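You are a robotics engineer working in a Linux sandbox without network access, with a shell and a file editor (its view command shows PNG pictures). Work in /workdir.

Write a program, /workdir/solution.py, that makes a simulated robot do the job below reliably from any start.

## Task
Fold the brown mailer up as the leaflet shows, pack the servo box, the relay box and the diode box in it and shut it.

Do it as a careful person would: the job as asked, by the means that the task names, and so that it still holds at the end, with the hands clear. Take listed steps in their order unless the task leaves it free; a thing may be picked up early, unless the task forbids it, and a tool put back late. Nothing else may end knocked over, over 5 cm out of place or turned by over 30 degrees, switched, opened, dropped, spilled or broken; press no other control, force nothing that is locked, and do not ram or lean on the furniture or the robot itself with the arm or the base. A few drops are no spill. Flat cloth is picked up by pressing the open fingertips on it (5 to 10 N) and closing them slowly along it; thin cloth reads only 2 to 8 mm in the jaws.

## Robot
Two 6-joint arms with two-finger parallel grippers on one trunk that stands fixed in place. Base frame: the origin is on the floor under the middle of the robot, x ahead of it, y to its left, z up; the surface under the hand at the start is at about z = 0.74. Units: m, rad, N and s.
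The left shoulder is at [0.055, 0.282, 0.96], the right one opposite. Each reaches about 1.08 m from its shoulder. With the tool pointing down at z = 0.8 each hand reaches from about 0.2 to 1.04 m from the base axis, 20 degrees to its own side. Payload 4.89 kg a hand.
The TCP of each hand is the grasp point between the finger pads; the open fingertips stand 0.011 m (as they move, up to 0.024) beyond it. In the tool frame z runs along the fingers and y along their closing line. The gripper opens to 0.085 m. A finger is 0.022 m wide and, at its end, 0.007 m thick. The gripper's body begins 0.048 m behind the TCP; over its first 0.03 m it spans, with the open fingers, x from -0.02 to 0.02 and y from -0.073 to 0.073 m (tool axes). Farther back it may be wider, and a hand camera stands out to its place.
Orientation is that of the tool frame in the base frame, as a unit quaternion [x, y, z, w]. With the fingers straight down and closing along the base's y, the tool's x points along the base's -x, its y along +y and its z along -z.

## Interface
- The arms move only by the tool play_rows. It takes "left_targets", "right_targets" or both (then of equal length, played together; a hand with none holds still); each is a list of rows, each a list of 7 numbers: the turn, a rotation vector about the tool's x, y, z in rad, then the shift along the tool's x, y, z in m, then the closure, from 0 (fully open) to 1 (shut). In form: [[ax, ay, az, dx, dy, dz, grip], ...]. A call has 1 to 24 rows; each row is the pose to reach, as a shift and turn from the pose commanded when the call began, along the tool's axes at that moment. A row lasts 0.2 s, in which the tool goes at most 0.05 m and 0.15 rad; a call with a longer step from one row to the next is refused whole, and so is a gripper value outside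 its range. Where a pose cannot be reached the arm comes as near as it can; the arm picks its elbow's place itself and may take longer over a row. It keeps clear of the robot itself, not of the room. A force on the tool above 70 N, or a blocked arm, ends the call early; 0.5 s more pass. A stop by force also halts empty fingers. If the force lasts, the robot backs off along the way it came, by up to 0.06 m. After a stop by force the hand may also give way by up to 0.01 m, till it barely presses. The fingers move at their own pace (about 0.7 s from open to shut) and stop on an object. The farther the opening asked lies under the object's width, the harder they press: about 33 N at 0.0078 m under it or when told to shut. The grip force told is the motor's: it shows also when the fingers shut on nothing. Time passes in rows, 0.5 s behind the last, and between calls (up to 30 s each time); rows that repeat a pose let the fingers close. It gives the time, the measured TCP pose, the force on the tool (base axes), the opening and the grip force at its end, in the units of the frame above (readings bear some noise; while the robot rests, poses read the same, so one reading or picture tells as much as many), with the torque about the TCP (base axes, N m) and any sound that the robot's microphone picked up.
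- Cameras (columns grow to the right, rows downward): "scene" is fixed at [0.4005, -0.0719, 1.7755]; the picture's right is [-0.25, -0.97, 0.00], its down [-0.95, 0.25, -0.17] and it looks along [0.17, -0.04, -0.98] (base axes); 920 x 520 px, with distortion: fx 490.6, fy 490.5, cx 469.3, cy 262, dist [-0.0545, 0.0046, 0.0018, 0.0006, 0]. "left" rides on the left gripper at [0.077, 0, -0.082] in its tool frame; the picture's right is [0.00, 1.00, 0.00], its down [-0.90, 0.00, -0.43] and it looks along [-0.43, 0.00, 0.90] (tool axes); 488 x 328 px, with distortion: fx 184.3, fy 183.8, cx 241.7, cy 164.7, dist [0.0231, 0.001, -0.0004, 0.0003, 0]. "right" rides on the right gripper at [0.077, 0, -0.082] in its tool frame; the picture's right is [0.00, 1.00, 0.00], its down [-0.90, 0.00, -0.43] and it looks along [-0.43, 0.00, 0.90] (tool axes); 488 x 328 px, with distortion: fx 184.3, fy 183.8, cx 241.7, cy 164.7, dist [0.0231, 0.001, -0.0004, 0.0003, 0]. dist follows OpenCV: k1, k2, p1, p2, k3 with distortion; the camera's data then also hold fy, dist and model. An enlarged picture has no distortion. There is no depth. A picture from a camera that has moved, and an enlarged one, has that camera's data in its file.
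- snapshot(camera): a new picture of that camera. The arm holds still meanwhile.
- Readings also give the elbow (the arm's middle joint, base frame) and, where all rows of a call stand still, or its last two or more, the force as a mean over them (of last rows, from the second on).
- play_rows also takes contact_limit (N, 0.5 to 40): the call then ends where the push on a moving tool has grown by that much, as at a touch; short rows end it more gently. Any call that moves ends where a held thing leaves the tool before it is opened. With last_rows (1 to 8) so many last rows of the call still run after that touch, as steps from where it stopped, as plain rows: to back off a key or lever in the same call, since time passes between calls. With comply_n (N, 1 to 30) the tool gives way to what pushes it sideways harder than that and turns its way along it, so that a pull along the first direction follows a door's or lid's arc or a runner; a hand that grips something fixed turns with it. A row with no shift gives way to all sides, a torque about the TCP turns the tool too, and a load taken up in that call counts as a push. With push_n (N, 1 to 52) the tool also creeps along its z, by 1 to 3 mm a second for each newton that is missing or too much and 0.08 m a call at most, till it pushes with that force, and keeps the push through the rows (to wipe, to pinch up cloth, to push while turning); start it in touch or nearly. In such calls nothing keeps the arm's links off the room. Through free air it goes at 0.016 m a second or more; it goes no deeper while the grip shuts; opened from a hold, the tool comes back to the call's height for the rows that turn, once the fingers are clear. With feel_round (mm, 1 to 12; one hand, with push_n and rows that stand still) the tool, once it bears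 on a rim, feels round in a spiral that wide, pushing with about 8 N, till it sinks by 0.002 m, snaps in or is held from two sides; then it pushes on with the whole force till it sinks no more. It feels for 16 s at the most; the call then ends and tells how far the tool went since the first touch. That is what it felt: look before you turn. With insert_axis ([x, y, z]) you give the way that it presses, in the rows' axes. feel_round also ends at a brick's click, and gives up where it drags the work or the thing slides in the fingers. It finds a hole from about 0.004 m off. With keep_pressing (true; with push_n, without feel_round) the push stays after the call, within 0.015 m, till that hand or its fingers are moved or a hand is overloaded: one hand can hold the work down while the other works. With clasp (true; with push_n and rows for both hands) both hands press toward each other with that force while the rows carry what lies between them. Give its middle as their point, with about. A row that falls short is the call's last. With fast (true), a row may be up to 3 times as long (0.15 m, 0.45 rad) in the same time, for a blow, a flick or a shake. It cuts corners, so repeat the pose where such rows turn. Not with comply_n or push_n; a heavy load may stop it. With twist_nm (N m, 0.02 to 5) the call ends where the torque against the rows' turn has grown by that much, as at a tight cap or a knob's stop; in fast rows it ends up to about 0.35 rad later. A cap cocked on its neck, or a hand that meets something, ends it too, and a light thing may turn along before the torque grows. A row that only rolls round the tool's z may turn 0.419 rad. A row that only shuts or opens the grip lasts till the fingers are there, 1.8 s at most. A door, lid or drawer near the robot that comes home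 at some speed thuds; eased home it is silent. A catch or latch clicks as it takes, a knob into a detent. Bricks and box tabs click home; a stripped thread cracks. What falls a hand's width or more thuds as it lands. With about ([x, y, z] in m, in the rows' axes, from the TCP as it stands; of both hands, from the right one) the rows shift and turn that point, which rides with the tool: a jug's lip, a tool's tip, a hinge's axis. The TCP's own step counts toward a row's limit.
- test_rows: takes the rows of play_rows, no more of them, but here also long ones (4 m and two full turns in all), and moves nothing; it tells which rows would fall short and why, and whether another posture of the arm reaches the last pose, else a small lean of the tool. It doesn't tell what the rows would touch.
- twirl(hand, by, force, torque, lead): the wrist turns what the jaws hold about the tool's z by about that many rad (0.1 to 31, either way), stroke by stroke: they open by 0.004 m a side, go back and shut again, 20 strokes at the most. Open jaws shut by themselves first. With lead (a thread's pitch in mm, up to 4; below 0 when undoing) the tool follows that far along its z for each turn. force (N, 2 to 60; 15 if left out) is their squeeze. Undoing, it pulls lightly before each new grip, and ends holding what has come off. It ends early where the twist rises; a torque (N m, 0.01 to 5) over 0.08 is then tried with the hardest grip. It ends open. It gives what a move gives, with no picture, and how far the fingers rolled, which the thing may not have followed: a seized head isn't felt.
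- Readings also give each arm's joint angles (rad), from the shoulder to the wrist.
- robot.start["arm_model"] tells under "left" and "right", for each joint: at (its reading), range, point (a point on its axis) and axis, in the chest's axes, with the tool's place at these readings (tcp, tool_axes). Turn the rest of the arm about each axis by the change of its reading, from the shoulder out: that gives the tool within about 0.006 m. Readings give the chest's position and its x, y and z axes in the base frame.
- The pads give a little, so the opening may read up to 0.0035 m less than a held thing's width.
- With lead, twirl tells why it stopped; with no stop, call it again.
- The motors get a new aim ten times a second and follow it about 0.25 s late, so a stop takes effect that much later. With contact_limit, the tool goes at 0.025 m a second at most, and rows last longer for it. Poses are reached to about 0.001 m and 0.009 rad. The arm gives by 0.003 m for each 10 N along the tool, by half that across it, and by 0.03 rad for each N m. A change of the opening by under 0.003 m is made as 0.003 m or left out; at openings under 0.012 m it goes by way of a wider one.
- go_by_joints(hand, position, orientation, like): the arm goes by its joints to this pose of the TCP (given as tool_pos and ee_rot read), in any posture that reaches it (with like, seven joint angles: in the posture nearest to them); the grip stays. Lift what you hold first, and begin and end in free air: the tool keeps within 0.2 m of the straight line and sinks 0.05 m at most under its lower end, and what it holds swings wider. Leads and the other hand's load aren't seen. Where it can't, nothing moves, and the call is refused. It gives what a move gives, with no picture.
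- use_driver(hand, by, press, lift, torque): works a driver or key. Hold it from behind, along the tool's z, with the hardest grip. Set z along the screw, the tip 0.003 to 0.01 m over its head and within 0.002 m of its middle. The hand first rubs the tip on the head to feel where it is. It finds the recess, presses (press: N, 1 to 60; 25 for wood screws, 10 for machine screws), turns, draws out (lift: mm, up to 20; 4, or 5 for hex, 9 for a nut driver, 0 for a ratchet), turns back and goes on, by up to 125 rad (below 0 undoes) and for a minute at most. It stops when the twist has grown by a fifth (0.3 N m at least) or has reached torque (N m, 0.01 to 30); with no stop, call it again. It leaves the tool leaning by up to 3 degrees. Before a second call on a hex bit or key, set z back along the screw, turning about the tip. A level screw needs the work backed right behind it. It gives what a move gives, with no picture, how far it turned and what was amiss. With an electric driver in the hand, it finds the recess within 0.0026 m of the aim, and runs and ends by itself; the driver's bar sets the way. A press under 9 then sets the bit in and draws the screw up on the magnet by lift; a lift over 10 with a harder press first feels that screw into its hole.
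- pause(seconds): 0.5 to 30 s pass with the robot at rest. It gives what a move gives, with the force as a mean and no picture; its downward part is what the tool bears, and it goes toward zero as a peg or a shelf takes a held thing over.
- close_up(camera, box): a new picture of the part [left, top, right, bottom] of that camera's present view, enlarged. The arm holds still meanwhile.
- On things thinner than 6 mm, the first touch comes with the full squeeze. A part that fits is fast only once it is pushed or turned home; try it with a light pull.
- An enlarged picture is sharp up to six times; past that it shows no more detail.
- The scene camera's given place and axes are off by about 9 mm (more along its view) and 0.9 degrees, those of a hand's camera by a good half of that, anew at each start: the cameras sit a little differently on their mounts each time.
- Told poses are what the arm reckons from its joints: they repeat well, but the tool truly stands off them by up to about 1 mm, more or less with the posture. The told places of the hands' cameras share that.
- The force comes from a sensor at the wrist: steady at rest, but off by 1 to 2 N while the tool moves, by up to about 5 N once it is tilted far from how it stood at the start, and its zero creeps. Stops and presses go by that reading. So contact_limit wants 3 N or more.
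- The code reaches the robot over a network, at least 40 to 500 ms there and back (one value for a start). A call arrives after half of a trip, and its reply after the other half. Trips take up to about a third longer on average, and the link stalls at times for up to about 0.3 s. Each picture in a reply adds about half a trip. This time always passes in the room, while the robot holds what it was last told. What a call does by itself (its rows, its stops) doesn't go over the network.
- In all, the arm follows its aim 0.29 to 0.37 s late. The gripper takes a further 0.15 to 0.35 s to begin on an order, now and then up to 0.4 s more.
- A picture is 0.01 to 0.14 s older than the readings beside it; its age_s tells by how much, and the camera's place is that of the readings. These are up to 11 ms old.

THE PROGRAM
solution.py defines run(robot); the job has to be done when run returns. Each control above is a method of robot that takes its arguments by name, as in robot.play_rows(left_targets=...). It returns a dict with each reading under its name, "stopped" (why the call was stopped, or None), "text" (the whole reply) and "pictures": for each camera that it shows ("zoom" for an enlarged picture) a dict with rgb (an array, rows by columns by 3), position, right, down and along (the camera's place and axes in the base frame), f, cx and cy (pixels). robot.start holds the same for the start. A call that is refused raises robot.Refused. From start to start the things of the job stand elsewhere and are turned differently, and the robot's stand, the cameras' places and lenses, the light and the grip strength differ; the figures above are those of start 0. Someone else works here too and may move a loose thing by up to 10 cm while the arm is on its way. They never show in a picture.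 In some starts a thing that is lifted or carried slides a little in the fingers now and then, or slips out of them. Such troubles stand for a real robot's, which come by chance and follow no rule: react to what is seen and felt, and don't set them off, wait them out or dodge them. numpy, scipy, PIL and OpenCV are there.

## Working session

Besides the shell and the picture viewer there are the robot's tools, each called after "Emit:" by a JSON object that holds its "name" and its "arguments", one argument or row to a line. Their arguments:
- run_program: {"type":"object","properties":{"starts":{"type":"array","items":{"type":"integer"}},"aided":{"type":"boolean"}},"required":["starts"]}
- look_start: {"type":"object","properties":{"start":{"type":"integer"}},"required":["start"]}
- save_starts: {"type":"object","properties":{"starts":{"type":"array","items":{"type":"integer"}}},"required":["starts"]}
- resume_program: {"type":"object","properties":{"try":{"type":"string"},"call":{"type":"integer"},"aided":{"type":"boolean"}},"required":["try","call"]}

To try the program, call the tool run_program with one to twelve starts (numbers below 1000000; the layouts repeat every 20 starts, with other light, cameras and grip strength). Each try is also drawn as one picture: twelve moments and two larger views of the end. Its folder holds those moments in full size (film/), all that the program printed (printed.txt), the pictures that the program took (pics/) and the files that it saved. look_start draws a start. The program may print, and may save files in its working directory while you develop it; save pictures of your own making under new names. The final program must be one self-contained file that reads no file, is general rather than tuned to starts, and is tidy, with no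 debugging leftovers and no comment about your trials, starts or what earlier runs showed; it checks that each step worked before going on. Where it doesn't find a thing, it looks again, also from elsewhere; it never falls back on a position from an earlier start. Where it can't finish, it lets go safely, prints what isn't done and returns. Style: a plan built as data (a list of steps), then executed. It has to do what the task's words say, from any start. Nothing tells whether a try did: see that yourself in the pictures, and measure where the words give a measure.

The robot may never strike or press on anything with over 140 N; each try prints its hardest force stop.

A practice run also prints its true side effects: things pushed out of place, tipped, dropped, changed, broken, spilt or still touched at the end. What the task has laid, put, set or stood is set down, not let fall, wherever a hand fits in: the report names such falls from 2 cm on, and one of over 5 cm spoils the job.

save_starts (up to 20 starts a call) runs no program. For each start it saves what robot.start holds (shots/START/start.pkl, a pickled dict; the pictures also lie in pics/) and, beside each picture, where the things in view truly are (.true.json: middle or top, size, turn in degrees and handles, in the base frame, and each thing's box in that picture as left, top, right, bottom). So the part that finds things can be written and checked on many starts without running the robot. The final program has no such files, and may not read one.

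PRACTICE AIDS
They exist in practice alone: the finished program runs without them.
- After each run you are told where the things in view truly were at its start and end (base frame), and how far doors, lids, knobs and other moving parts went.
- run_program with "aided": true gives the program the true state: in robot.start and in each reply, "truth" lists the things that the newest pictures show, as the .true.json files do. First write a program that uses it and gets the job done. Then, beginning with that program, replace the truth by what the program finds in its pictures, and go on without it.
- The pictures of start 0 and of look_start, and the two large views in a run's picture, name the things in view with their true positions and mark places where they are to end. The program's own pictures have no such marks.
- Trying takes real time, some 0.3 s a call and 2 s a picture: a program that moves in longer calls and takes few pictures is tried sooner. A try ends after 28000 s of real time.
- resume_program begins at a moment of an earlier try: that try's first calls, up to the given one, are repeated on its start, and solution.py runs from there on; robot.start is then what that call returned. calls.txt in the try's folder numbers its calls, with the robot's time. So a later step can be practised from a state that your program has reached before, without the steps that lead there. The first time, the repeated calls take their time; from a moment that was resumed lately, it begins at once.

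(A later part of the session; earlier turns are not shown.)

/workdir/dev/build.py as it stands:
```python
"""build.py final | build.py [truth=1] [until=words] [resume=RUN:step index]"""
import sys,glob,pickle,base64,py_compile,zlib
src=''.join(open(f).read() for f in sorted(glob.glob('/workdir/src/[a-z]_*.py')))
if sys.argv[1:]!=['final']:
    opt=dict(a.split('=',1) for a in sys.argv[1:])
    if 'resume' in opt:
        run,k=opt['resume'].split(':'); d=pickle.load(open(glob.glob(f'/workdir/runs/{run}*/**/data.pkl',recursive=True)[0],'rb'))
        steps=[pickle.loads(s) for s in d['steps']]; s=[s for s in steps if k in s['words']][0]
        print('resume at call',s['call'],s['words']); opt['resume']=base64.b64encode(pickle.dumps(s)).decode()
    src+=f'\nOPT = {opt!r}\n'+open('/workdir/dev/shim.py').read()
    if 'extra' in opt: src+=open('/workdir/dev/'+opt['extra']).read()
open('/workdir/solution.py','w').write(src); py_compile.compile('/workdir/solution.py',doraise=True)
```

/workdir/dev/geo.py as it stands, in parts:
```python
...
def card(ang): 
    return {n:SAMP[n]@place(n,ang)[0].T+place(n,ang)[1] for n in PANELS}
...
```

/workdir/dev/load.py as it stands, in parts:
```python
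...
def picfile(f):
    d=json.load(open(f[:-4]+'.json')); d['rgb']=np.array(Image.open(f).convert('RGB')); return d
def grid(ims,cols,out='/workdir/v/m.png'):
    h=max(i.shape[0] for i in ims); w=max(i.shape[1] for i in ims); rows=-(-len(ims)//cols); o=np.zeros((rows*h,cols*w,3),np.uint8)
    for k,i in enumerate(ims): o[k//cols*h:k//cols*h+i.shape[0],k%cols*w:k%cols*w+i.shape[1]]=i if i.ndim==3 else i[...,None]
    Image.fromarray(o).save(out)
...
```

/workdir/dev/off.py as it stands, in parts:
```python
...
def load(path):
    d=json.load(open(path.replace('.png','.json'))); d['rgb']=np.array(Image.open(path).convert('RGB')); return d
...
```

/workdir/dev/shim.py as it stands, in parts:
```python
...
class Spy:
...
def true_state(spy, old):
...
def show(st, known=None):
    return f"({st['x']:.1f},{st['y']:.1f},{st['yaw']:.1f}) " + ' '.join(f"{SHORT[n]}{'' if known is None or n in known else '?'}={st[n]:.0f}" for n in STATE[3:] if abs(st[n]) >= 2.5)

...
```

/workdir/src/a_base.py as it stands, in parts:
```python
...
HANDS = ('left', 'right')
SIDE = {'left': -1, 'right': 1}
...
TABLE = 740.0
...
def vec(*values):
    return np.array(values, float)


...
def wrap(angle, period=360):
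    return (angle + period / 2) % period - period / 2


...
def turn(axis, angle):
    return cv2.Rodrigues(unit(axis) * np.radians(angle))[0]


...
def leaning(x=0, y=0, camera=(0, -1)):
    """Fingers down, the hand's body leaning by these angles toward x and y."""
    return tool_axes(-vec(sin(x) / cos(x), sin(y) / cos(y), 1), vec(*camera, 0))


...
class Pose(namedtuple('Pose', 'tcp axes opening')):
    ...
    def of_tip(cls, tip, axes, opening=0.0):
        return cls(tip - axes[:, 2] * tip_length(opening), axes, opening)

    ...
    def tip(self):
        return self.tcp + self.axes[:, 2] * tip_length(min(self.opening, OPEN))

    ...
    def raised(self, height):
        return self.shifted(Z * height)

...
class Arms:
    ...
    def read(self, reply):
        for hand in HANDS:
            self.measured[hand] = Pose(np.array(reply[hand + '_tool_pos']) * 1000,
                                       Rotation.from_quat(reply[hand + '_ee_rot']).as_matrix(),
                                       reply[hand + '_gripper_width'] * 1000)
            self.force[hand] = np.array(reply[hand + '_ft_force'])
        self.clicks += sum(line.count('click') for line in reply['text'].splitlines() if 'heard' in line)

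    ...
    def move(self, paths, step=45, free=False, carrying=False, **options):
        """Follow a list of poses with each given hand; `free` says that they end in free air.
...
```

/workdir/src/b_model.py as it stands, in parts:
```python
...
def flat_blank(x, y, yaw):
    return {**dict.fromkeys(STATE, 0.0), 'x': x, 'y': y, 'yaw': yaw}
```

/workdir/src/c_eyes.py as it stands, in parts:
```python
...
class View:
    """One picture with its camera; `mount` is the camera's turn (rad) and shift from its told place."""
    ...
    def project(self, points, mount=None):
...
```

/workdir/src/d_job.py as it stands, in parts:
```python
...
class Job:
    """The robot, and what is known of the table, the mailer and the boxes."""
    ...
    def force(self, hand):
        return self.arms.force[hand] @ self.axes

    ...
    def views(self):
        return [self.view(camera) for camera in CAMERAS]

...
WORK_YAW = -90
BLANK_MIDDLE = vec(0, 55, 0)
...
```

View /workdir/v/m.png

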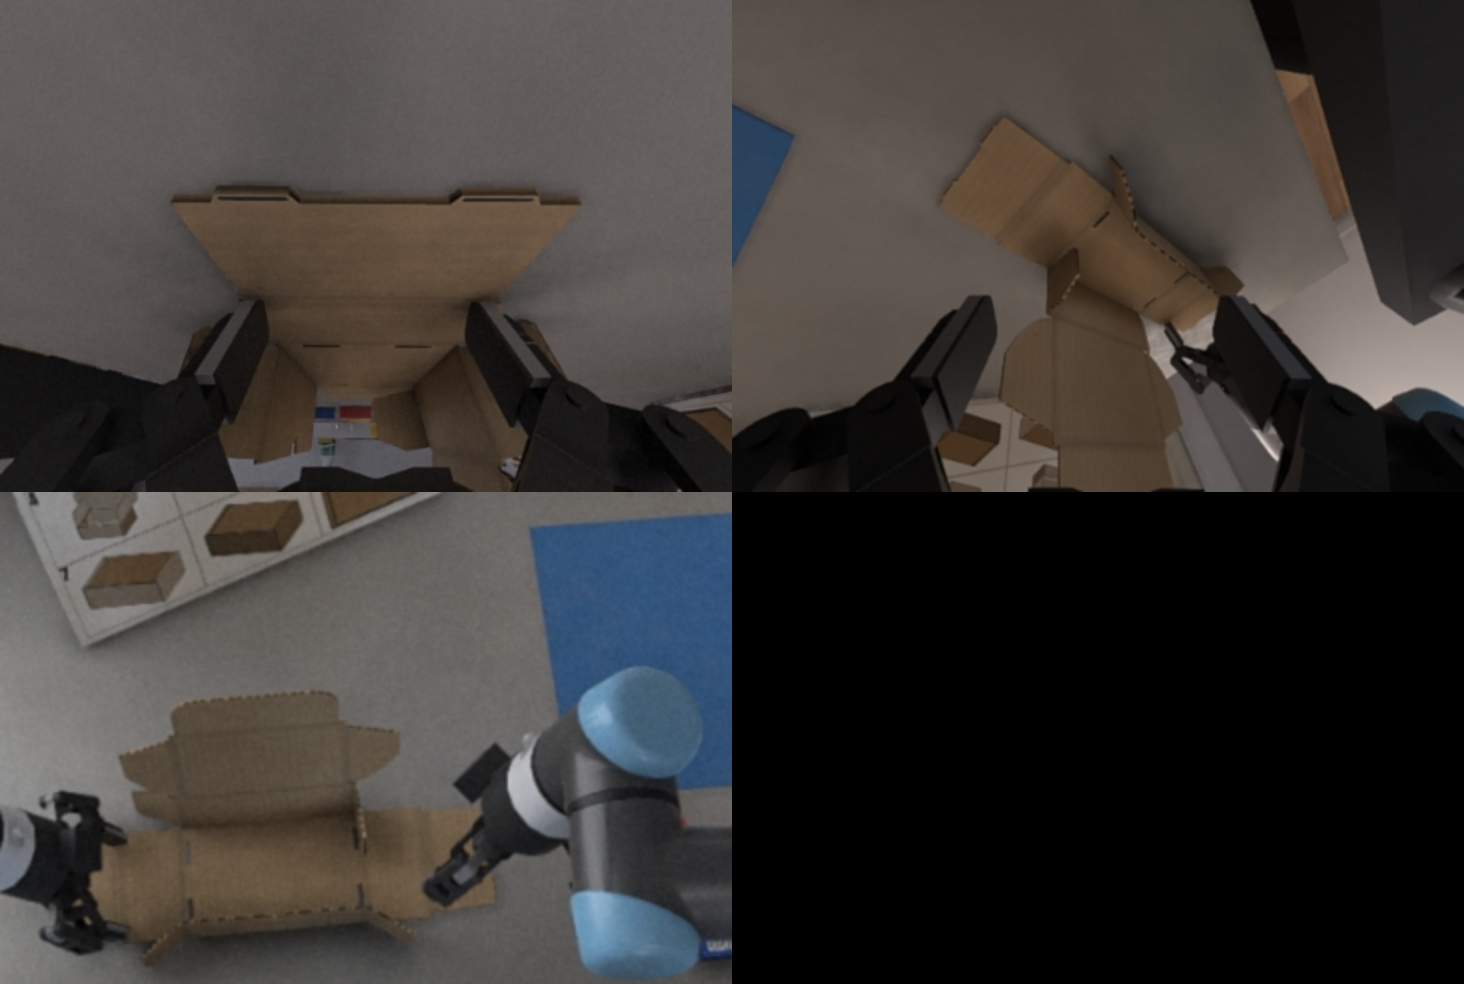

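Emit:
{"name": "resume_program", "arguments": {
  "try": "036_start0",
  "call": 49,
  "aided": true
}}

```text
start 0: the program ran to its end; ended at 172 s after 68 calls; force stops 4, the hardest at 70 N; side effects: none; picture: runs/037_start0/film.png
truly, at the start (base frame, m): brown mailer middle [0.5, 0.003, 0.741], turned 60.0 degrees; servo box middle [0.686, 0.195, 0.75], turned -132.0 degrees; brown mailer inside top [0.496, 0.005, 0.743], turned 60.0 degrees; relay box middle [0.629, -0.172, 0.75], turned -85.0 degrees; diode box middle [0.833, -0.203, 0.75], turned -136.0 degrees; brown mailer right inner wall middle [0.592, 0.16, 0.741], turned to 0.0 degrees (shut 90.0, open 0.0); brown mailer right wall top middle [0.576, 0.132, 0.741], turned to 0.0 degrees (shut 90.0, open 0.0); brown mailer right outer wall middle [0.559, 0.104, 0.741], turned to -0.0 degrees (shut 90.0, open 0.0); brown mailer right back ear middle [0.484, 0.138, 0.741], turned to 0.0 degrees (shut 90.0, open 0.0); brown mailer right lid wing middle [0.407, 0.171, 0.741], turned to 0.0 degrees (shut 90.0, open 0.0); brown mailer right front ear middle [0.625, 0.055, 0.741], turned to -0.0 degrees (shut 90.0, open 0.0); brown mailer back wall middle [0.428, 0.045, 0.741], turned to -0.0 degrees (shut 90.0, open 0.0); mailer leaflet middle [0.902, 0.082, 0.873], turned -80.0 degrees; brown mailer lid middle [0.358, 0.086, 0.741], turned to -0.0 degrees (shut 90.0, open 0.0); brown mailer front wall middle [0.571, -0.039, 0.741], turned to 0.0 degrees (shut 90.0, open 0.0); brown mailer left front ear middle [0.515, -0.132, 0.741], turned to -0.0 degrees (shut 90.0, open 0.0)
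truly, at the end (base frame, m): brown mailer middle [0.568, 0.013, 0.742], turned 101.0 degrees; servo box middle [0.341, -0.528, 0.75], turned -90.0 degrees; brown mailer inside top [0.564, 0.012, 0.743], turned 101.0 degrees; relay box middle [0.46, -0.368, 0.75], turned -90.0 degrees; brown mailer right back ear middle [0.467, 0.104, 0.742], turned to 0.0 degrees (shut 90.0, open 0.0); brown mailer left lid wing middle [0.425, -0.115, 0.742], turned to -0.0 degrees (shut 90.0, open 0.0); brown mailer left back ear middle [0.508, -0.11, 0.742], turned to 0.0 degrees (shut 90.0, open 0.0); brown mailer right lid wing middle [0.387, 0.077, 0.742], turned to 0.0 degrees (shut 90.0, open 0.0); brown mailer right outer wall middle [0.545, 0.128, 0.742], turned to 0.0 degrees (shut 90.0, open 0.0); brown mailer back wall middle [0.486, -0.003, 0.742], turned to -0.0 degrees (shut 90.0, open 0.0); brown mailer lid middle [0.406, -0.019, 0.742], turned to 0.0 degrees (shut 90.0, open 0.0); brown mailer right wall top middle [0.539, 0.16, 0.742], turned to 0.0 degrees (shut 90.0, open 0.0); brown mailer left outer wall middle [0.59, -0.103, 0.742], turned to 0.0 degrees (shut 90.0, open 0.0); brown mailer left wall top middle [0.597, -0.134, 0.742], turned to 0.0 degrees (shut 90.0, open 0.0); brown mailer right inner wall middle [0.533, 0.191, 0.742], turned to 0.0 degrees (shut 90.0, open 0.0); brown mailer left inner wall middle [0.603, -0.165, 0.742], turned to 0.0 degrees (shut 90.0, open 0.0)
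truly, parts that move: brown mailer right inner wall turns from 90 (shut) to 0 (open) degrees: 0 at the start, 0 to 0 on the way, 0 at the end; brown mailer right wall top turns from 90 (shut) to 0 (open) degrees: 0 at the start, 0 to 0 on the way, 0 at the end; brown mailer right outer wall turns from 90 (shut) to 0 (open) degrees: -0 at the start, -0 to -0 on the way, 0 at the end; brown mailer right back ear turns from 90 (shut) to 0 (open) degrees: 0 at the start, 0 to 0 on the way, 0 at the end; brown mailer right lid wing turns from 90 (shut) to 0 (open) degrees: 0 at the start, 0 to 0 on the way, 0 at the end; brown mailer right front ear turns from 90 (shut) to 0 (open) degrees: -0 at the start, -0 to -0 on the way, -0 at the end; brown mailer back wall turns from 90 (shut) to 0 (open) degrees: -0 at the start, -0 to -0 on the way, -0 at the end; brown mailer lid turns from 90 (shut) to 0 (open) degrees: -0 at the start, -0 to 0.1 on the way, 0 at the end
0 6 turn -0.00 mid [ 0.1 -0. ] of [ 27.7 -30.8] stopped in row 5 (right hand): the force on the tool passed 
4 6 turn 0.97 mid [ 52.8 -26.8] of [ 60.  -30.8] [0.3 2.4 3.3] [-1.5 -0.7  4.4] z -0.1 -0.2
0 12 turn 0.85 mid [-17.3   2.3] of [-25.2  -4. ] stopped in row 8 (left hand): the force on the tool passed i
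4 12 turn 0.23 mid [10.5 -6.8] of [52.1 -6.3] stopped in row 6 (right hand): the force on the tool passed 
7 8 turn 0.89 mid [-5.  -4.7] of [-18.4   0.5] [1.6 4.  6.4] [-4.8 -0.7  7.5] z -0.5 -0.1
3 8 turn 0.94 mid [49.5  9.1] of [46.6  5.2] [-1.2 -0.1  1.6] [ 0.3 -2.2  3.5] z -0.1 0.0
0 20 turn 0.90 mid [-47.7  -9.3] of [-60.   -3.9] [0.9 1.6 3. ] [-3.4  0.   4.8] z -0.1 -0.5
5 20 turn 0.38 mid [18.7  7.4] of [44.8  5.3] stopped in row 6 (left hand): the force on the tool passed i
```

```bash
cd /workdir && cut -c1-175 runs/037_start0/log.txt | grep -v STOP
```

```text
     50 82 l* [135.5 127.7   8.8] w0.0 F[-0.3  0.1  0.2] r* [-136.4  128.3    8.9] w0.0 F[ 0.4 -0.1  1. ] 
     51 84 l* [135.5 127.9  -0.2] w0.0 F[-0.2  1.3  5.9] r* [-135.4  127.9   -0.1] w0.0 F[-2.1  0.5  6.2] 
     52 85 l* [122.2 124.4  -0.3] w0.0 F[-0.7 -0.   1.5] r* [-121.6  124.2   -0.2] w0.0 F[-0.7  0.8  1.3] 
     53 87 l* [122.9 124.7 129.7] w0.0 F[ 0.1 -0.4 -0.2] r* [-121.   124.4  129.1] w0.0 F[-0.3  0.1 -0.3] 
     57 89 l* [135.7 128.4   8.6] w0.0 F[ 0.1 -0.   0.2] r* [-136.5  127.2    8.5] w0.0 F[-0.  -0.4  0.4] 
     58 91 l* [135.7 127.3  -0.3] w0.0 F[-0.8  2.3  5.9] r* [-135.8  128.9   -0.1] w0.0 F[-1.3 -0.1  3.6] 
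     59 93 l* [118.2 122.3  -0.1] w0.0 F[1.9 0.4 3.2] r* [-117.5  122.8    0. ] w0.0 F[-1.4  0.1  1.7] 
     60 97 l* [ 86.4 131.6  -0.3] w0.0 F[2.4 0.3 3.6] r* [-132.2   45.9   -0.3] w0.0 F[-0.8  1.7  4. ] 
     61 101 l* [ 27.1 121.   -0.1] w0.0 F[2.2 1.  3.3] r* [-122.8  -58.9   -0.2] w0.0 F[-1.4  0.9  4.4] 
     62 103 l* [ 27.  121.2 128.5] w0.0 F[ 0.1  0.1 -0.6] r* [-123.4  -58.7  129.3] w0.0 F[0.2 0.  0.1] 
     66 105 l* [136.5 128.2   8.4] w0.0 F[-0.5  0.1  0.2] r* [-136.2  127.3    8.5] w0.0 F[-0.2 -0.2  0.7] 
     67 107 l* [136.3 127.8  -0.1] w0.0 F[0.3 0.1 3.3] r* [-135.8  128.2   -0.1] w0.0 F[-0.   0.9  5.4] 
     68 109 l* [117.8 121.8  -0.3] w0.0 F[2.4 1.5 4.7] r* [-118.   122.8   -0.2] w0.0 F[-4.   1.5  5.6] 
     69 111 l* [134.9  85.5   0. ] w0.0 F[-1.   2.2  3.3] r* [-83.4 170.6  -0.2] w0.0 F[-2.6 -2.5  6.4] 
     70 113 l* [134.2  42.8   0.4] w0.0 F[-0.3 -0.5  2.2] r* [-33.  208.5   0. ] w0.0 F[1.  1.1 2.2] 
     71 114 l* [133.9  42.9 129.7] w0.0 F[-0.2  0.2 -0.4] r* [-33.3 208.6 129.8] w0.0 F[ 0.2 -0.2  0. ] 
     75 117 l* [136.5 128.8   8.2] w0.0 F[-0.1 -0.1  0.2] r* [-136.   127.4    8.4] w0.0 F[ 0.1 -0.4  1. ] 
     76 119 l* [135.6 127.7  -0.3] w0.0 F[0.5 0.2 3.8] r* [-136.4  128.4   -0.5] w0.0 F[-0.7 -0.4  4.5] 
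     77 120 l* [117.6 122.2  -0.2] w0.0 F[ 2.2 -0.1  3.4] r* [-117.8  122.7    0. ] w0.0 F[-2.   1.4  3.5] 
     78 122 l* [104.1 132.6   0.2] w0.0 F[-0.1 -0.1  0.5] r* [-125.6   83.4   -0.1] w0.0 F[-1.2  0.9  3.2] 
     79 124 l* [104.2 132.2 129.5] w0.0 F[-0.2  0.2 -0.5] r* [-125.4   83.4  129.8] w0.0 F[-0.5 -0.2 -0.5] 
     83 126 l* [136.5 128.4   8.9] w0.0 F[ 0.5 -0.2  0.3] r* [-136.5  128.6    8.1] w0.0 F[-0.5 -0.4  0.8] 
     84 128 l* [136.2 127.6  -0.1] w0.0 F[0.3 0.8 5.4] r* [-135.8  127.5    0. ] w0.0 F[-1.4  0.6  5.2] 
     85 130 l* [117.9 122.3  -0.3] w0.0 F[3.2 2.3 5.8] r* [-117.9  121.9   -0.2] w0.0 F[-4.1  1.2  7.1] 
     86 132 l* [ 83.3 166.9  -0.2] w0.0 F[ 3.2 -3.9  7.8] r* [-135.1   82.9   -0.2] w0.0 F[0.2 2.8 4.8] 
     87 135 l* [ 20.5 208.1  -0.5] w0.0 F[ 4.3 -0.7  6.4] r* [-130.6   26.6   -0.1] w0.0 F[-1.7  4.5  7.5] 
     88 137 l* [ 20.3 207.4 127.7] w0.0 F[-0.1  0.3 -0.8] r* [-130.1   26.8  128.2] w0.0 F[ 0.3 -0.7 -0.2] 
     92 140 l* [137.  127.7   8.4] w0.0 F[-0.2 -0.1  0.4] r* [-136.5  127.9    8.4] w0.0 F[-0.5 -0.5  0.4] 
     93 141 l* [135.3 128.4   0. ] w0.0 F[1.7 0.7 5.7] r* [-136.8  127.8   -0.1] w0.0 F[-0.2  0.7  4. ] 
     94 143 l* [117.  122.5  -0.2] w0.0 F[1.  0.2 1.5] r* [-118.3  122.1   -0.2] w0.0 F[-2.3  1.   3.2] 
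     95 145 l* [124.7  56.3  -0.2] w0.0 F[0.4 1.4 2.3] r* [-93.2 142.3   0. ] w0.0 F[-2.4 -1.1  3.6] 
     96 149 l* [107.  -33.8  -0.1] w0.0 F[0.6 1.1 1.6] r* [-44.4 146.2   0. ] w0.0 F[-2.   0.9  3.5] 
     97 150 l* [107.8 -33.4 129.9] w0.0 F[-0.1  0.4 -0.7] r* [-44.  146.9 129.4] w0.0 F[-0.2 -0.1 -0.6] 
     101 153 l* [136.2 126.9   8. ] w0.0 F[-0.1  0.1 -0.3] r* [-135.8  127.7    7.9] w0.0 F[ 0.4 -0.2  0.1] 
     102 154 l* [135.2 128.1  -0.1] w0.0 F[-0.2  1.   4.9] r* [-135.4  127.4   -0.2] w0.0 F[-1.1  0.5  4.4] 
     103 156 l* [117.7 122.6  -0.2] w0.0 F[2.9 1.  5. ] r* [-117.4  121.9    0. ] w0.0 F[-1.9  0.5  3.5] 
     104 158 l* [ 76.7 185.4  -0.3] w0.0 F[ 1.3 -1.8  2.6] r* [-141.9   98.8   -0.3] w0.0 F[0.9 1.7 3.3] 
     105 160 l* [  4.4 246.1  -0.1] w0.0 F[ 1.8 -0.5  3. ] r* [-146.3   65.2   -0.5] w0.0 F[-0.9  3.3  4.8] 
     106 162 l* [  4.9 246.3 128.7] w0.0 F[ 0.3 -0.2 -0.2] r* [-146.5   65.2  128.2] w0.0 F[-0.8 -0.2 -0.5] 
     110 164 l* [136.2 127.4   8.5] w0.0 F[-0.5 -0.1  0.4] r* [-135.9  127.8    8.2] w0.0 F[-0.5 -0.3  0.4] 
     111 166 l* [136.  128.2  -0.2] w0.0 F[1.7 0.3 4.4] r* [-136.2  127.7   -0.2] w0.0 F[-0.2  1.   3.3] 
     112 168 l* [117.5 123.   -0.2] w0.0 F[1.9 0.4 3.4] r* [-118.6  121.8   -0.2] w0.0 F[-3.6  2.1  6.1] 
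     113 170 l* [126.3  58.5  -0.2] w0.0 F[-0.6 -0.   0.6] r* [-92.3 142.4  -0.3] w0.0 F[0.3 0.7 2. ] 
     114 171 l* [126.5  59.1 129.8] w0.0 F[-0.1  0.5 -0.4] r* [-92.7 142.5 129.5] w0.0 F[-0.6 -0.   0. ] 
```

```bash
cd /workdir && grep -rhoE "passed its limit at [0-9.]+ N" runs/*/printed.txt runs/*/log.txt | sort | uniq -c; grep -rE "passed its limit" runs/0[0-3][0-3]*/printed.txt | cut -c1-220 | head -20; grep -h STOP runs/037_start0/log.txt; sed -n 50,54p runs/037_start0/calls.txt
```

```text
     48 passed its limit at 70 N
      2 passed its limit at 76 N
runs/012_start3/printed.txt:   STOP 4 stopped in row 4 (left hand): the force on the tool passed its limit at 70 N (the readings are from after the stop); the commanded pose is now the measured one
runs/012_start3/printed.txt:   STOP 12 stopped in row 14 (left hand): the force on the tool passed its limit at 70 N (the readings are from after the stop); the commanded pose is now the measured one
   STOP 52 stopped in row 5 (right hand): the force on the tool passed its limit at 70 N (the reading
   STOP 70 stopped in row 8 (left hand): the force on the tool passed its limit at 70 N (the readings
   STOP 78 stopped in row 6 (right hand): the force on the tool passed its limit at 70 N (the reading
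   STOP 113 stopped in row 6 (left hand): the force on the tool passed its limit at 70 N (the readings
50 82.2 s play_rows
51 83.7 s play_rows
52 85.4 s play_rows
53 86.9 s play_rows
54 87.1 s snapshot
```

```bash
cd /workdir && grep -rE "at 76 N" runs/*/printed.txt runs/*/log.txt | cut -c1-330; cut -c1-200 runs/012_start3/printed.txt | head -30; grep -n "STOP 69\|76 N" -B3 runs/034_start0/log.txt | cut -c1-150 | head
```

```text
runs/018_start16/printed.txt:   note 27 ['stopped in row 4 (right hand): the force on the tool passed its limit at 76 N (the readings are from after the stop); the commanded pose is now the measured one']
runs/018_start16/printed.txt:   STOP 27 stopped in row 4 (right hand): the force on the tool passed its limit at 76 N (the readings are from after the stop); the commanded pose is now the measured one
130 55.9 [-0.5424 -0.8668  0.9855] [ 0.178  -3.3687  1.7   ] [-2.6547  0.6345 24.6   ]
145 57.5 [-0.5466 -1.8627  2.5196] [-0.2685 -7.1118  5.7   ] [-2.6616  1.0468 24.1   ]
145 57.5 139.1 BW=0 FW=139 LBE=0 LFE=-9 LOW=0 LID=-0 RBE=0 RFE=-9 RLW=0 ROW=0 RWT=-0 [0.524, -0.024, 0.741]
   STOP 4 stopped in row 4 (left hand): the force on the tool passed its limit at 70 N (the readings are from after the stop); the commanded pose is now the measured one
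160 59.3 [0. 0. 0.] [-0.6692 -0.5934  5.3   ] [ 0.849  -4.3277  8.9   ]
160 59.3 141.2 BW=0 FW=141 LBE=0 LFE=-17 LOW=0 LID=-0 RBE=1 RFE=-17 RLW=0 ROW=1 RWT=0 [0.53, -0.026, 0.741]
170 61.6 [-1.0657 -2.4869  5.9272] [  1.1462 -10.4597  19.    ] [-2.7305 -0.6281  6.1   ]
170 61.6 155.0 BW=0 FW=155 LBE=1 LFE=-56 LOW=1 LWT=-0 LID=-0 RBE=1 RFE=-56 ROW=1 RWT=-0 [0.54, -0.03, 0.741]
180 63.3 [-1.0486 -1.5434  9.0953] [ 1.3047 -8.3467 26.    ] [-2.6667 -0.0934  5.7   ]
180 63.3 161.0 BW=0 FW=161 LBE=1 LFE=-77 LOW=1 LWT=-0 LID=-0 RBE=1 RFE=-77 ROW=1 RWT=-0 [0.54, -0.03, 0.741]
back 66.8 [ 0.4803  0.251  -1.5178] [-0.25   -0.9987  1.4   ] [-2.6977 -1.1369  6.1   ]
back 66.8 90.9 BW=0 FW=91 LBE=1 LFE=-38 LOW=1 LWT=-0 LID=-0 RBE=1 RFE=-38 ROW=1 RWT=-0 [0.54, -0.03, 0.741]
   STOP 12 stopped in row 14 (left hand): the force on the tool passed its limit at 70 N (the readings are from after the stop); the commanded pose is now the measured one
again 70.5 [0. 0. 0.] [-0.4792 -3.2342  4.4   ] [-1.6005 -2.9135  3.4   ]
again 70.5 151.9 BW=0 FW=152 LBE=0 LFE=-55 LOW=0 LWT=-0 LID=-0 RBE=1 RFE=-55 ROW=1 RWT=0 [0.546, -0.032, 0.741]
back 74.1 [-0.3253  0.5528 -1.2178] [-0.0689 -1.6749  1.2   ] [-1.9679 -2.7014  2.8   ]
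back 74.1 91.2 BW=0 FW=91 LBE=0 LFE=-38 LOW=0 LWT=-0 LID=-0 RBE=1 RFE=-38 ROW=1 RWT=0 [0.547, -0.032, 0.741]
```

```bash
cd /workdir && cat > dev/x1.py <<'E'

def run(robot):
    spy = Spy(robot, 49); job = Job(spy); spy.job = job; job.state = flat_blank(0, 0, 0)
    P = {'left': [vec(660, 200), vec(720, 200), vec(720, 160)], 'right': [vec(660, -200), vec(740, -200), vec(700, -260)]}
    for opening, lx, ly in ((0, 0, 0), (4, 0, 0), (15, 0, 0), (0, 6, 0), (4, 6, 0), (4, 0, 8), (0, 0, 0), (4, 0, 0)):
        ax = {h: leaning(-lx, -ly * SIDE[h], (-1, 0)) for h in HANDS}
        def at(h, k, z): return Pose.of_tip(vec(*P[h][k % 3], TABLE + z + abs(ax[h][2, :2]) @ (11, 7 + opening / 2)), ax[h], opening)
        job.arms.move({h: [at(h, 0, 40)] * 5 + [at(h, 0, 8)] for h in HANDS}, free=True)
        job.arms.move({h: [at(h, 0, -1.5)] for h in HANDS}, step=4)
        stops = []; F = []
        for k in range(1, 10):
            try: job.arms.move({h: [at(h, k, -1.5)] for h in HANDS}, step=12); F.append([job.arms.force[h][2] for h in HANDS])
            except Trouble as e: stops.append(str(e)[15:27] + str(e)[-112:-107]); job.arms.move({h: [at(h, k, 8), at(h, k, -1.5)] for h in HANDS}, step=15)
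        print(opening, lx, ly, len(stops), stops, np.mean(F, 0) if F else '', [round(job.arms.measured[h].opening, 1) for h in HANDS])
    job.arms.move({h: [job.arms.aim[h].raised(100)] for h in HANDS})
E
python3 dev/build.py truth=1 extra=x1.py
```

```text
(no output)
```

Emit:
{"name": "resume_program", "arguments": {
  "try": "036_start0",
  "call": 49
}}

```text
start 0: the program ran to its end; ended at 285 s after 99 calls; force stops 10, the hardest at 70 N; side effects: none; picture: runs/038_start0/film.png
truly, at the start (base frame, m): brown mailer middle [0.5, 0.003, 0.741], turned 60.0 degrees; servo box middle [0.686, 0.195, 0.75], turned -132.0 degrees; brown mailer inside top [0.496, 0.005, 0.743], turned 60.0 degrees; relay box middle [0.629, -0.172, 0.75], turned -85.0 degrees; diode box middle [0.833, -0.203, 0.75], turned -136.0 degrees; brown mailer right inner wall middle [0.592, 0.16, 0.741], turned to 0.0 degrees (shut 90.0, open 0.0); brown mailer right wall top middle [0.576, 0.132, 0.741], turned to 0.0 degrees (shut 90.0, open 0.0); brown mailer right outer wall middle [0.559, 0.104, 0.741], turned to -0.0 degrees (shut 90.0, open 0.0); brown mailer right back ear middle [0.484, 0.138, 0.741], turned to 0.0 degrees (shut 90.0, open 0.0); brown mailer right lid wing middle [0.407, 0.171, 0.741], turned to 0.0 degrees (shut 90.0, open 0.0); brown mailer right front ear middle [0.625, 0.055, 0.741], turned to -0.0 degrees (shut 90.0, open 0.0); brown mailer back wall middle [0.428, 0.045, 0.741], turned to -0.0 degrees (shut 90.0, open 0.0); mailer leaflet middle [0.902, 0.082, 0.873], turned -80.0 degrees; brown mailer lid middle [0.358, 0.086, 0.741], turned to -0.0 degrees (shut 90.0, open 0.0); brown mailer front wall middle [0.571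, -0.039, 0.741], turned to 0.0 degrees (shut 90.0, open 0.0); brown mailer left front ear middle [0.515, -0.132, 0.741], turned to -0.0 degrees (shut 90.0, open 0.0)
truly, at the end (base frame, m): brown mailer middle [0.5, 0.003, 0.741], turned 60.0 degrees; servo box middle [0.341, -0.528, 0.75], turned -90.0 degrees; brown mailer inside top [0.496, 0.005, 0.743], turned 60.0 degrees; relay box middle [0.46, -0.368, 0.75], turned -90.0 degrees; diode box middle [0.444, -0.48, 0.75], turned -90.0 degrees; brown mailer right inner wall middle [0.592, 0.16, 0.741], turned to 0.0 degrees (shut 90.0, open 0.0); brown mailer right wall top middle [0.576, 0.132, 0.741], turned to 0.0 degrees (shut 90.0, open 0.0); brown mailer right outer wall middle [0.559, 0.104, 0.741], turned to -0.0 degrees (shut 90.0, open 0.0); brown mailer right front ear middle [0.625, 0.055, 0.741], turned to -0.0 degrees (shut 90.0, open 0.0); brown mailer left front ear middle [0.515, -0.132, 0.741], turned to -0.0 degrees (shut 90.0, open 0.0); brown mailer front wall middle [0.571, -0.039, 0.741], turned to 0.0 degrees (shut 90.0, open 0.0); brown mailer right back ear middle [0.484, 0.138, 0.741], turned to 0.0 degrees (shut 90.0, open 0.0); mailer leaflet middle [0.902, 0.082, 0.873], turned -80.0 degrees; brown mailer left outer wall middle [0.44, -0.098, 0.741], turned to -0.0 degrees (shut 90.0, open 0.0); brown mailer left wall top middle [0.424, -0.126, 0.741], turned to 0.0 degrees (shut 90.0, open 0.0); brown mailer right lid wing middle [0.407, 0.171, 0.741], turned to 0.0 degrees (shut 90.0, open 0.0)
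truly, parts that move: brown mailer right inner wall turns from 90 (shut) to 0 (open) degrees: 0 at the start, 0 to 0 on the way, 0 at the end; brown mailer right wall top turns from 90 (shut) to 0 (open) degrees: 0 at the start, 0 to 0 on the way, 0 at the end; brown mailer right outer wall turns from 90 (shut) to 0 (open) degrees: -0 at the start, -0 to -0 on the way, -0 at the end; brown mailer right back ear turns from 90 (shut) to 0 (open) degrees: 0 at the start, 0 to 0 on the way, 0 at the end; brown mailer right lid wing turns from 90 (shut) to 0 (open) degrees: 0 at the start, 0 to 0 on the way, 0 at the end; brown mailer right front ear turns from 90 (shut) to 0 (open) degrees: -0 at the start, -0 to -0 on the way, -0 at the end; brown mailer back wall turns from 90 (shut) to 0 (open) degrees: -0 at the start, -0 to -0 on the way, -0 at the end; brown mailer lid turns from 90 (shut) to 0 (open) degrees: -0 at the start, -0 to -0 on the way, -0 at the end
0 0 0 0 [] [6.3 3.1] [0.0, 0.0]
4 0 0 3 ['7 (right hantool ', '5 (right hantool ', '7 (right hantool '] [5.5 5.3] [4.1, 4.1]
15 0 0 2 ['7 (right hantool ', '7 (right hantool '] [5.1 5.7] [14.8, 15.2]
0 6 0 2 ['5 (right hantool ', '5 (right hantool '] [3.6 5.3] [0.0, 0.0]
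4 6 0 2 ['7 (right hantool ', '7 (right hantool '] [4.1 4.6] [4.1, 4.1]
4 0 8 0 [] [2.2 3.3] [3.7, 4.1]
0 0 0 0 [] [3.4 3.2] [0.0, 0.0]
4 0 0 1 ['6 (right hantool '] [5.8 6.4] [3.7, 4.1]
```

```bash
cd /workdir && grep -B1 STOP runs/038_start0/log.txt | grep -v -e STOP -e '^--' | cut -c1-130; python3 - <<'E'
exec(open('dev/load.py').read())
p=picfile('runs/036_start0/pics/002_scene.png'); v=View('scene',p,np.zeros(6)); im=p['rgb'].copy()
for q in [(660,200),(720,200),(720,160),(660,-200),(740,-200),(700,-260)]:
    cv2.circle(im,tuple(int(a) for a in v.project(vec(*q,740))),3,(255,0,0),-1)
grid([im],1)
E
```

```text
     63 110 l* [703.2 200.4  -0.2] w4.1 F[ 1.5 -0.4  3.6] r* [ 714.7 -200.    -0. ] w4.1 F[-1.7 -0.7  2.6] 
     67 118 l* [684.1 200.3  -0. ] w4.1 F[ 1.2 -0.4  1.5] r* [ 694.6 -199.8    0.1] w4.1 F[-1.2 -0.1  2. ] 
     71 126 l* [714.9 200.   -0. ] w4.1 F[0.5 0.4 1.2] r* [ 733.3 -200.1   -0. ] w4.1 F[-2.7  0.2  4.5] 
     77 138 l* [714.1 200.   -0.2] w14.8 F[0.6 0.2 0.5] r* [ 732.  -200.1   -0.1] w15.2 F[-1.4  0.3  2.9] 
     81 146 l* [696.5 200.2  -0.1] w14.8 F[ 0.7 -0.1  0.4] r* [ 709.2 -199.9   -0.1] w15.2 F[-1.1 -1.4  4.1] 
     90 164 l* [680.8 199.9   0.9] w0.0 F[ 1.1 -0.1  0.7] r* [ 686.4 -199.9    1.1] w0.0 F[-1.4  0.3  2.2] 
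     97 178 l* [685.2 200.1   1. ] w0.0 F[ 1.  -0.3  0.6] r* [ 692.7 -199.9    0.8] w0.0 F[-0.6 -0.8  2.4] 
     103 190 l* [702.3 199.1   1.2] w4.1 F[ 0.7 -0.1  1. ] r* [ 714.9 -200.3    1. ] w4.1 F[-0.6 -0.8  3.3] 
     110 205 l* [703.7 200.6   1. ] w4.1 F[1.1 0.  0.8] r* [ 718.3 -200.1    1.2] w4.1 F[-1.7 -0.3  2.9] 
     138 264 l* [690.4 200.9  -0.2] w4.1 F[ 0.4 -0.2  1. ] r* [ 698.9 -200.4    0.3] w4.1 F[-2.2 -1.1  2.7] 
```

View /workdir/v/m.png

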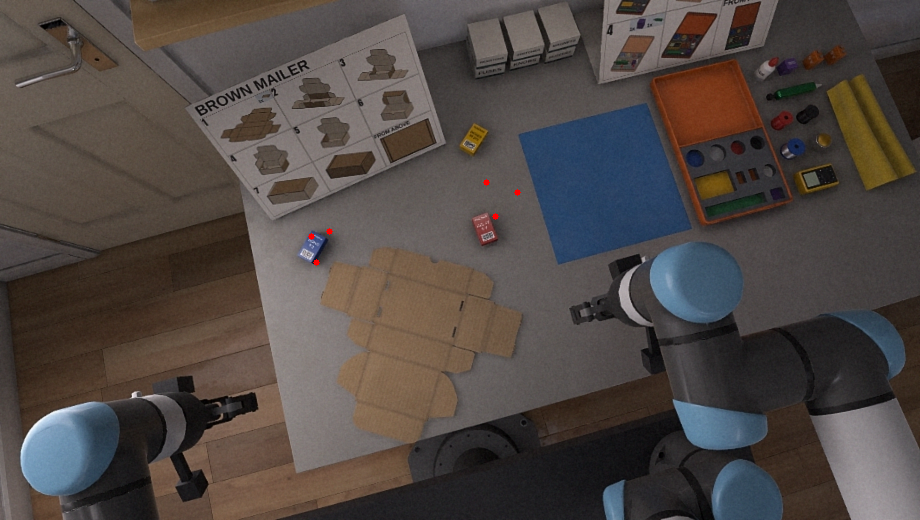

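```bash
cd /workdir
cat > dev/x1.py <<'E'

def trial(job, swing, shift, squeeze, lift, step):
    start = job.origin + job.axes @ BLANK_MIDDLE; y0 = job.state['yaw']; goal = start + vec(*shift, 0)
    flip = -1 if abs(wrap(y0 + swing / 2 - WORK_YAW)) > 90 else 1
    def steer(stations, **options):
        paths = {hand: [] for hand in HANDS}
        for hand, (gap, lift, middle, angle) in product(HANDS, stations):
            axes = turn(Z, y0 + angle)
            arm = vec((141.5 + gap) * flip * SIDE[hand], 78, lift) - BLANK_MIDDLE
            paths[hand].append(Pose.of_tip(middle + axes @ arm, axes @ leaning(camera=(0, -flip))))
        job.arms.move(paths, **options)
    steer([(9, 120, start, 0), (9, 8, start, 0)], free=True)
    steer([(9, -1.3, start, 0)], step=4)
    note = ''
    try:
        steer([(-squeeze, -1, start, 0)], step=6)
        steer([(-squeeze, lift, start, 0)], step=3)
        st = [(-squeeze, lift, start + (goal - start) * f, swing * f) for f in np.linspace(0, 1, 8)]
        steer(st[1:4], step=step); steer(st[4:], step=step)
        note = f"{job.arms.force['left']} {job.arms.force['right']} z {job.tip('left')[2]:.1f} {job.tip('right')[2]:.1f}"
        steer([(-squeeze, 1, goal, swing), (8, 3, goal, swing)], step=5)
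    except Trouble as e: note = str(e)[:60]
    job.arms.move({h: [job.arms.aim[h].raised(130)] for h in HANDS}, free=True)
    job.views(); job.state = true_state(job.robot, job.state)[0]
    print(squeeze, lift, step, 'turn %.2f' % (wrap(job.state['yaw'] - y0) / swing), 'mid', (job.origin + job.axes @ BLANK_MIDDLE - start)[:2], 'of', np.array(shift), note, show(job.state))

def run(robot):
    spy = Spy(robot, 49); job = Job(spy); spy.job = job; job.state = flat_blank(499.7, 3, 59.6)
    for k, (squeeze, lift, step) in enumerate(((3, 5, 10), (3, 5, 20), (4, 5, 20), (2, 5, 20), (4, 8, 15), (3, 4, 30))):
        mid = (job.origin + job.axes @ BLANK_MIDDLE)[:2]
        trial(job, 70 if job.state['yaw'] < 85 and job.state['yaw'] > 0 else -70, np.clip(vec(480 + 60 * (k % 2), 0) - mid, -60, 60), squeeze, lift, step)
E
python3 dev/build.py truth=1 extra=x1.py
```

```text
(no output)
```

Emit:
{"name": "resume_program", "arguments": {
  "try": "036_start0",
  "call": 49,
  "aided": true
}}

```text
start 0: the program ran to its end; ended at 170 s after 66 calls; force stops 0; side effects: none; picture: runs/039_start0/film.png
truly, at the start (base frame, m): brown mailer middle [0.5, 0.003, 0.741], turned 60.0 degrees; servo box middle [0.686, 0.195, 0.75], turned -132.0 degrees; brown mailer inside top [0.496, 0.005, 0.743], turned 60.0 degrees; relay box middle [0.629, -0.172, 0.75], turned -85.0 degrees; diode box middle [0.833, -0.203, 0.75], turned -136.0 degrees; brown mailer right inner wall middle [0.592, 0.16, 0.741], turned to 0.0 degrees (shut 90.0, open 0.0); brown mailer right wall top middle [0.576, 0.132, 0.741], turned to 0.0 degrees (shut 90.0, open 0.0); brown mailer right outer wall middle [0.559, 0.104, 0.741], turned to -0.0 degrees (shut 90.0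, open 0.0); brown mailer right back ear middle [0.484, 0.138, 0.741], turned to 0.0 degrees (shut 90.0, open 0.0); brown mailer right lid wing middle [0.407, 0.171, 0.741], turned to 0.0 degrees (shut 90.0, open 0.0); brown mailer right front ear middle [0.625, 0.055, 0.741], turned to -0.0 degrees (shut 90.0, open 0.0); brown mailer back wall middle [0.428, 0.045, 0.741], turned to -0.0 degrees (shut 90.0, open 0.0); mailer leaflet middle [0.902, 0.082, 0.873], turned -80.0 degrees; brown mailer lid middle [0.358, 0.086, 0.741], turned to -0.0 degrees (shut 90.0, open 0.0); brown mailer front wall middle [0.571, -0.039, 0.741], turned to 0.0 degrees (shut 90.0, open 0.0); brown mailer left front ear middle [0.515, -0.132, 0.741], turned to -0.0 degrees (shut 90.0, open 0.0)
truly, at the end (base frame, m): brown mailer middle [0.588, -0.029, 0.742], turned 60.0 degrees; servo box middle [0.341, -0.528, 0.75], turned -90.0 degrees; brown mailer inside top [0.584, -0.027, 0.743], turned 60.0 degrees; relay box middle [0.46, -0.368, 0.75], turned -90.0 degrees; diode box middle [0.444, -0.48, 0.75], turned -90.0 degrees; brown mailer right back ear middle [0.572, 0.106, 0.742], turned to 1.3 degrees (shut 90.0, open 0.0); brown mailer left back ear middle [0.462, -0.081, 0.742], turned to 1.1 degrees (shut 90.0, open 0.0); brown mailer left wall top middle [0.512, -0.158, 0.742], turned to -0.0 degrees (shut 90.0, open 0.0); brown mailer right wall top middle [0.663, 0.101, 0.742], turned to 0.0 degrees (shut 90.0, open 0.0); brown mailer left outer wall middle [0.528, -0.13, 0.742], turned to 0.0 degrees (shut 90.0, open 0.0); brown mailer right outer wall middle [0.647, 0.073, 0.742], turned to 0.0 degrees (shut 90.0, open 0.0); brown mailer left inner wall middle [0.496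, -0.185, 0.742], turned to -0.0 degrees (shut 90.0, open 0.0); brown mailer right inner wall middle [0.679, 0.128, 0.742], turned to -0.0 degrees (shut 90.0, open 0.0); brown mailer right lid wing middle [0.495, 0.14, 0.742], turned to 0.1 degrees (shut 90.0, open 0.0); brown mailer left lid wing middle [0.396, -0.03, 0.742], turned to 0.1 degrees (shut 90.0, open 0.0); brown mailer back wall middle [0.516, 0.013, 0.741], turned to 0.0 degrees (shut 90.0, open 0.0)
truly, parts that move: brown mailer right inner wall turns from 90 (shut) to 0 (open) degrees: 0 at the start, 0 to 0 on the way, -0 at the end; brown mailer right wall top turns from 90 (shut) to 0 (open) degrees: 0 at the start, 0 to 0 on the way, 0 at the end; brown mailer right outer wall turns from 90 (shut) to 0 (open) degrees: -0 at the start, -0 to -0 on the way, 0 at the end; brown mailer right back ear turns from 90 (shut) to 0 (open) degrees: 0 at the start, 0 to 11.1 on the way, 1.3 at the end; brown mailer right lid wing turns from 90 (shut) to 0 (open) degrees: 0 at the start, 0 to 0.1 on the way, 0.1 at the end; brown mailer right front ear turns from 90 (shut) to 0 (open) degrees: -0 at the start, -0 to -0 on the way, 0 at the end; brown mailer back wall turns from 90 (shut) to 0 (open) degrees: -0 at the start, -0 to 0.1 on the way, 0 at the end; brown mailer lid turns from 90 (shut) to 0 (open) degrees: -0 at the start, -0 to -0 on the way, -0 at the end
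3 5 10 turn 1.00 mid [ 27.9 -31. ] of [ 27.7 -30.8] [-1.9  2.1 -0.4] [ 1.  -2.3 -0.4] z 4.9 5.1 (522.6,34.9,129.6) 
3 5 20 turn 1.00 mid [59.6  0.1] of [59.8  0.1] [1.4 2.9 0.1] [-1.7 -3.2 -0.2] z 3.1 4.3 (587.2,-27.9,59.5) 
4 5 20 turn 1.00 mid [-59.8   1.1] of [-59.8   0. ] [-4.1  5.2  0. ] [ 3.5 -5.2  0.5] z 3.6 4.7 (522.2,36.3,129.8) 
2 5 20 turn 1.00 mid [60.  -0.3] of [60.  -1.1] [ 0.9  2.2 -0.5] [-0.8 -3.4 -0.3] z 4.3 4.1 (587.5,-27.0,59.7) 
4 8 15 turn 1.00 mid [-60.   -1.3] of [-60.   -0.7] [-2.9  4.2 -0.4] [ 2.9 -4.9  0.6] z 6.7 8.0 (522.2,34.7,129.8) 
3 4 30 turn 1.00 mid [60.3 -0.2] of [60.   0.5] [ 2.1  4.5 -0.1] [-2.3 -5.1 -0.1] z 3.9 3.9 (587.7,-28.5,59.7)
```

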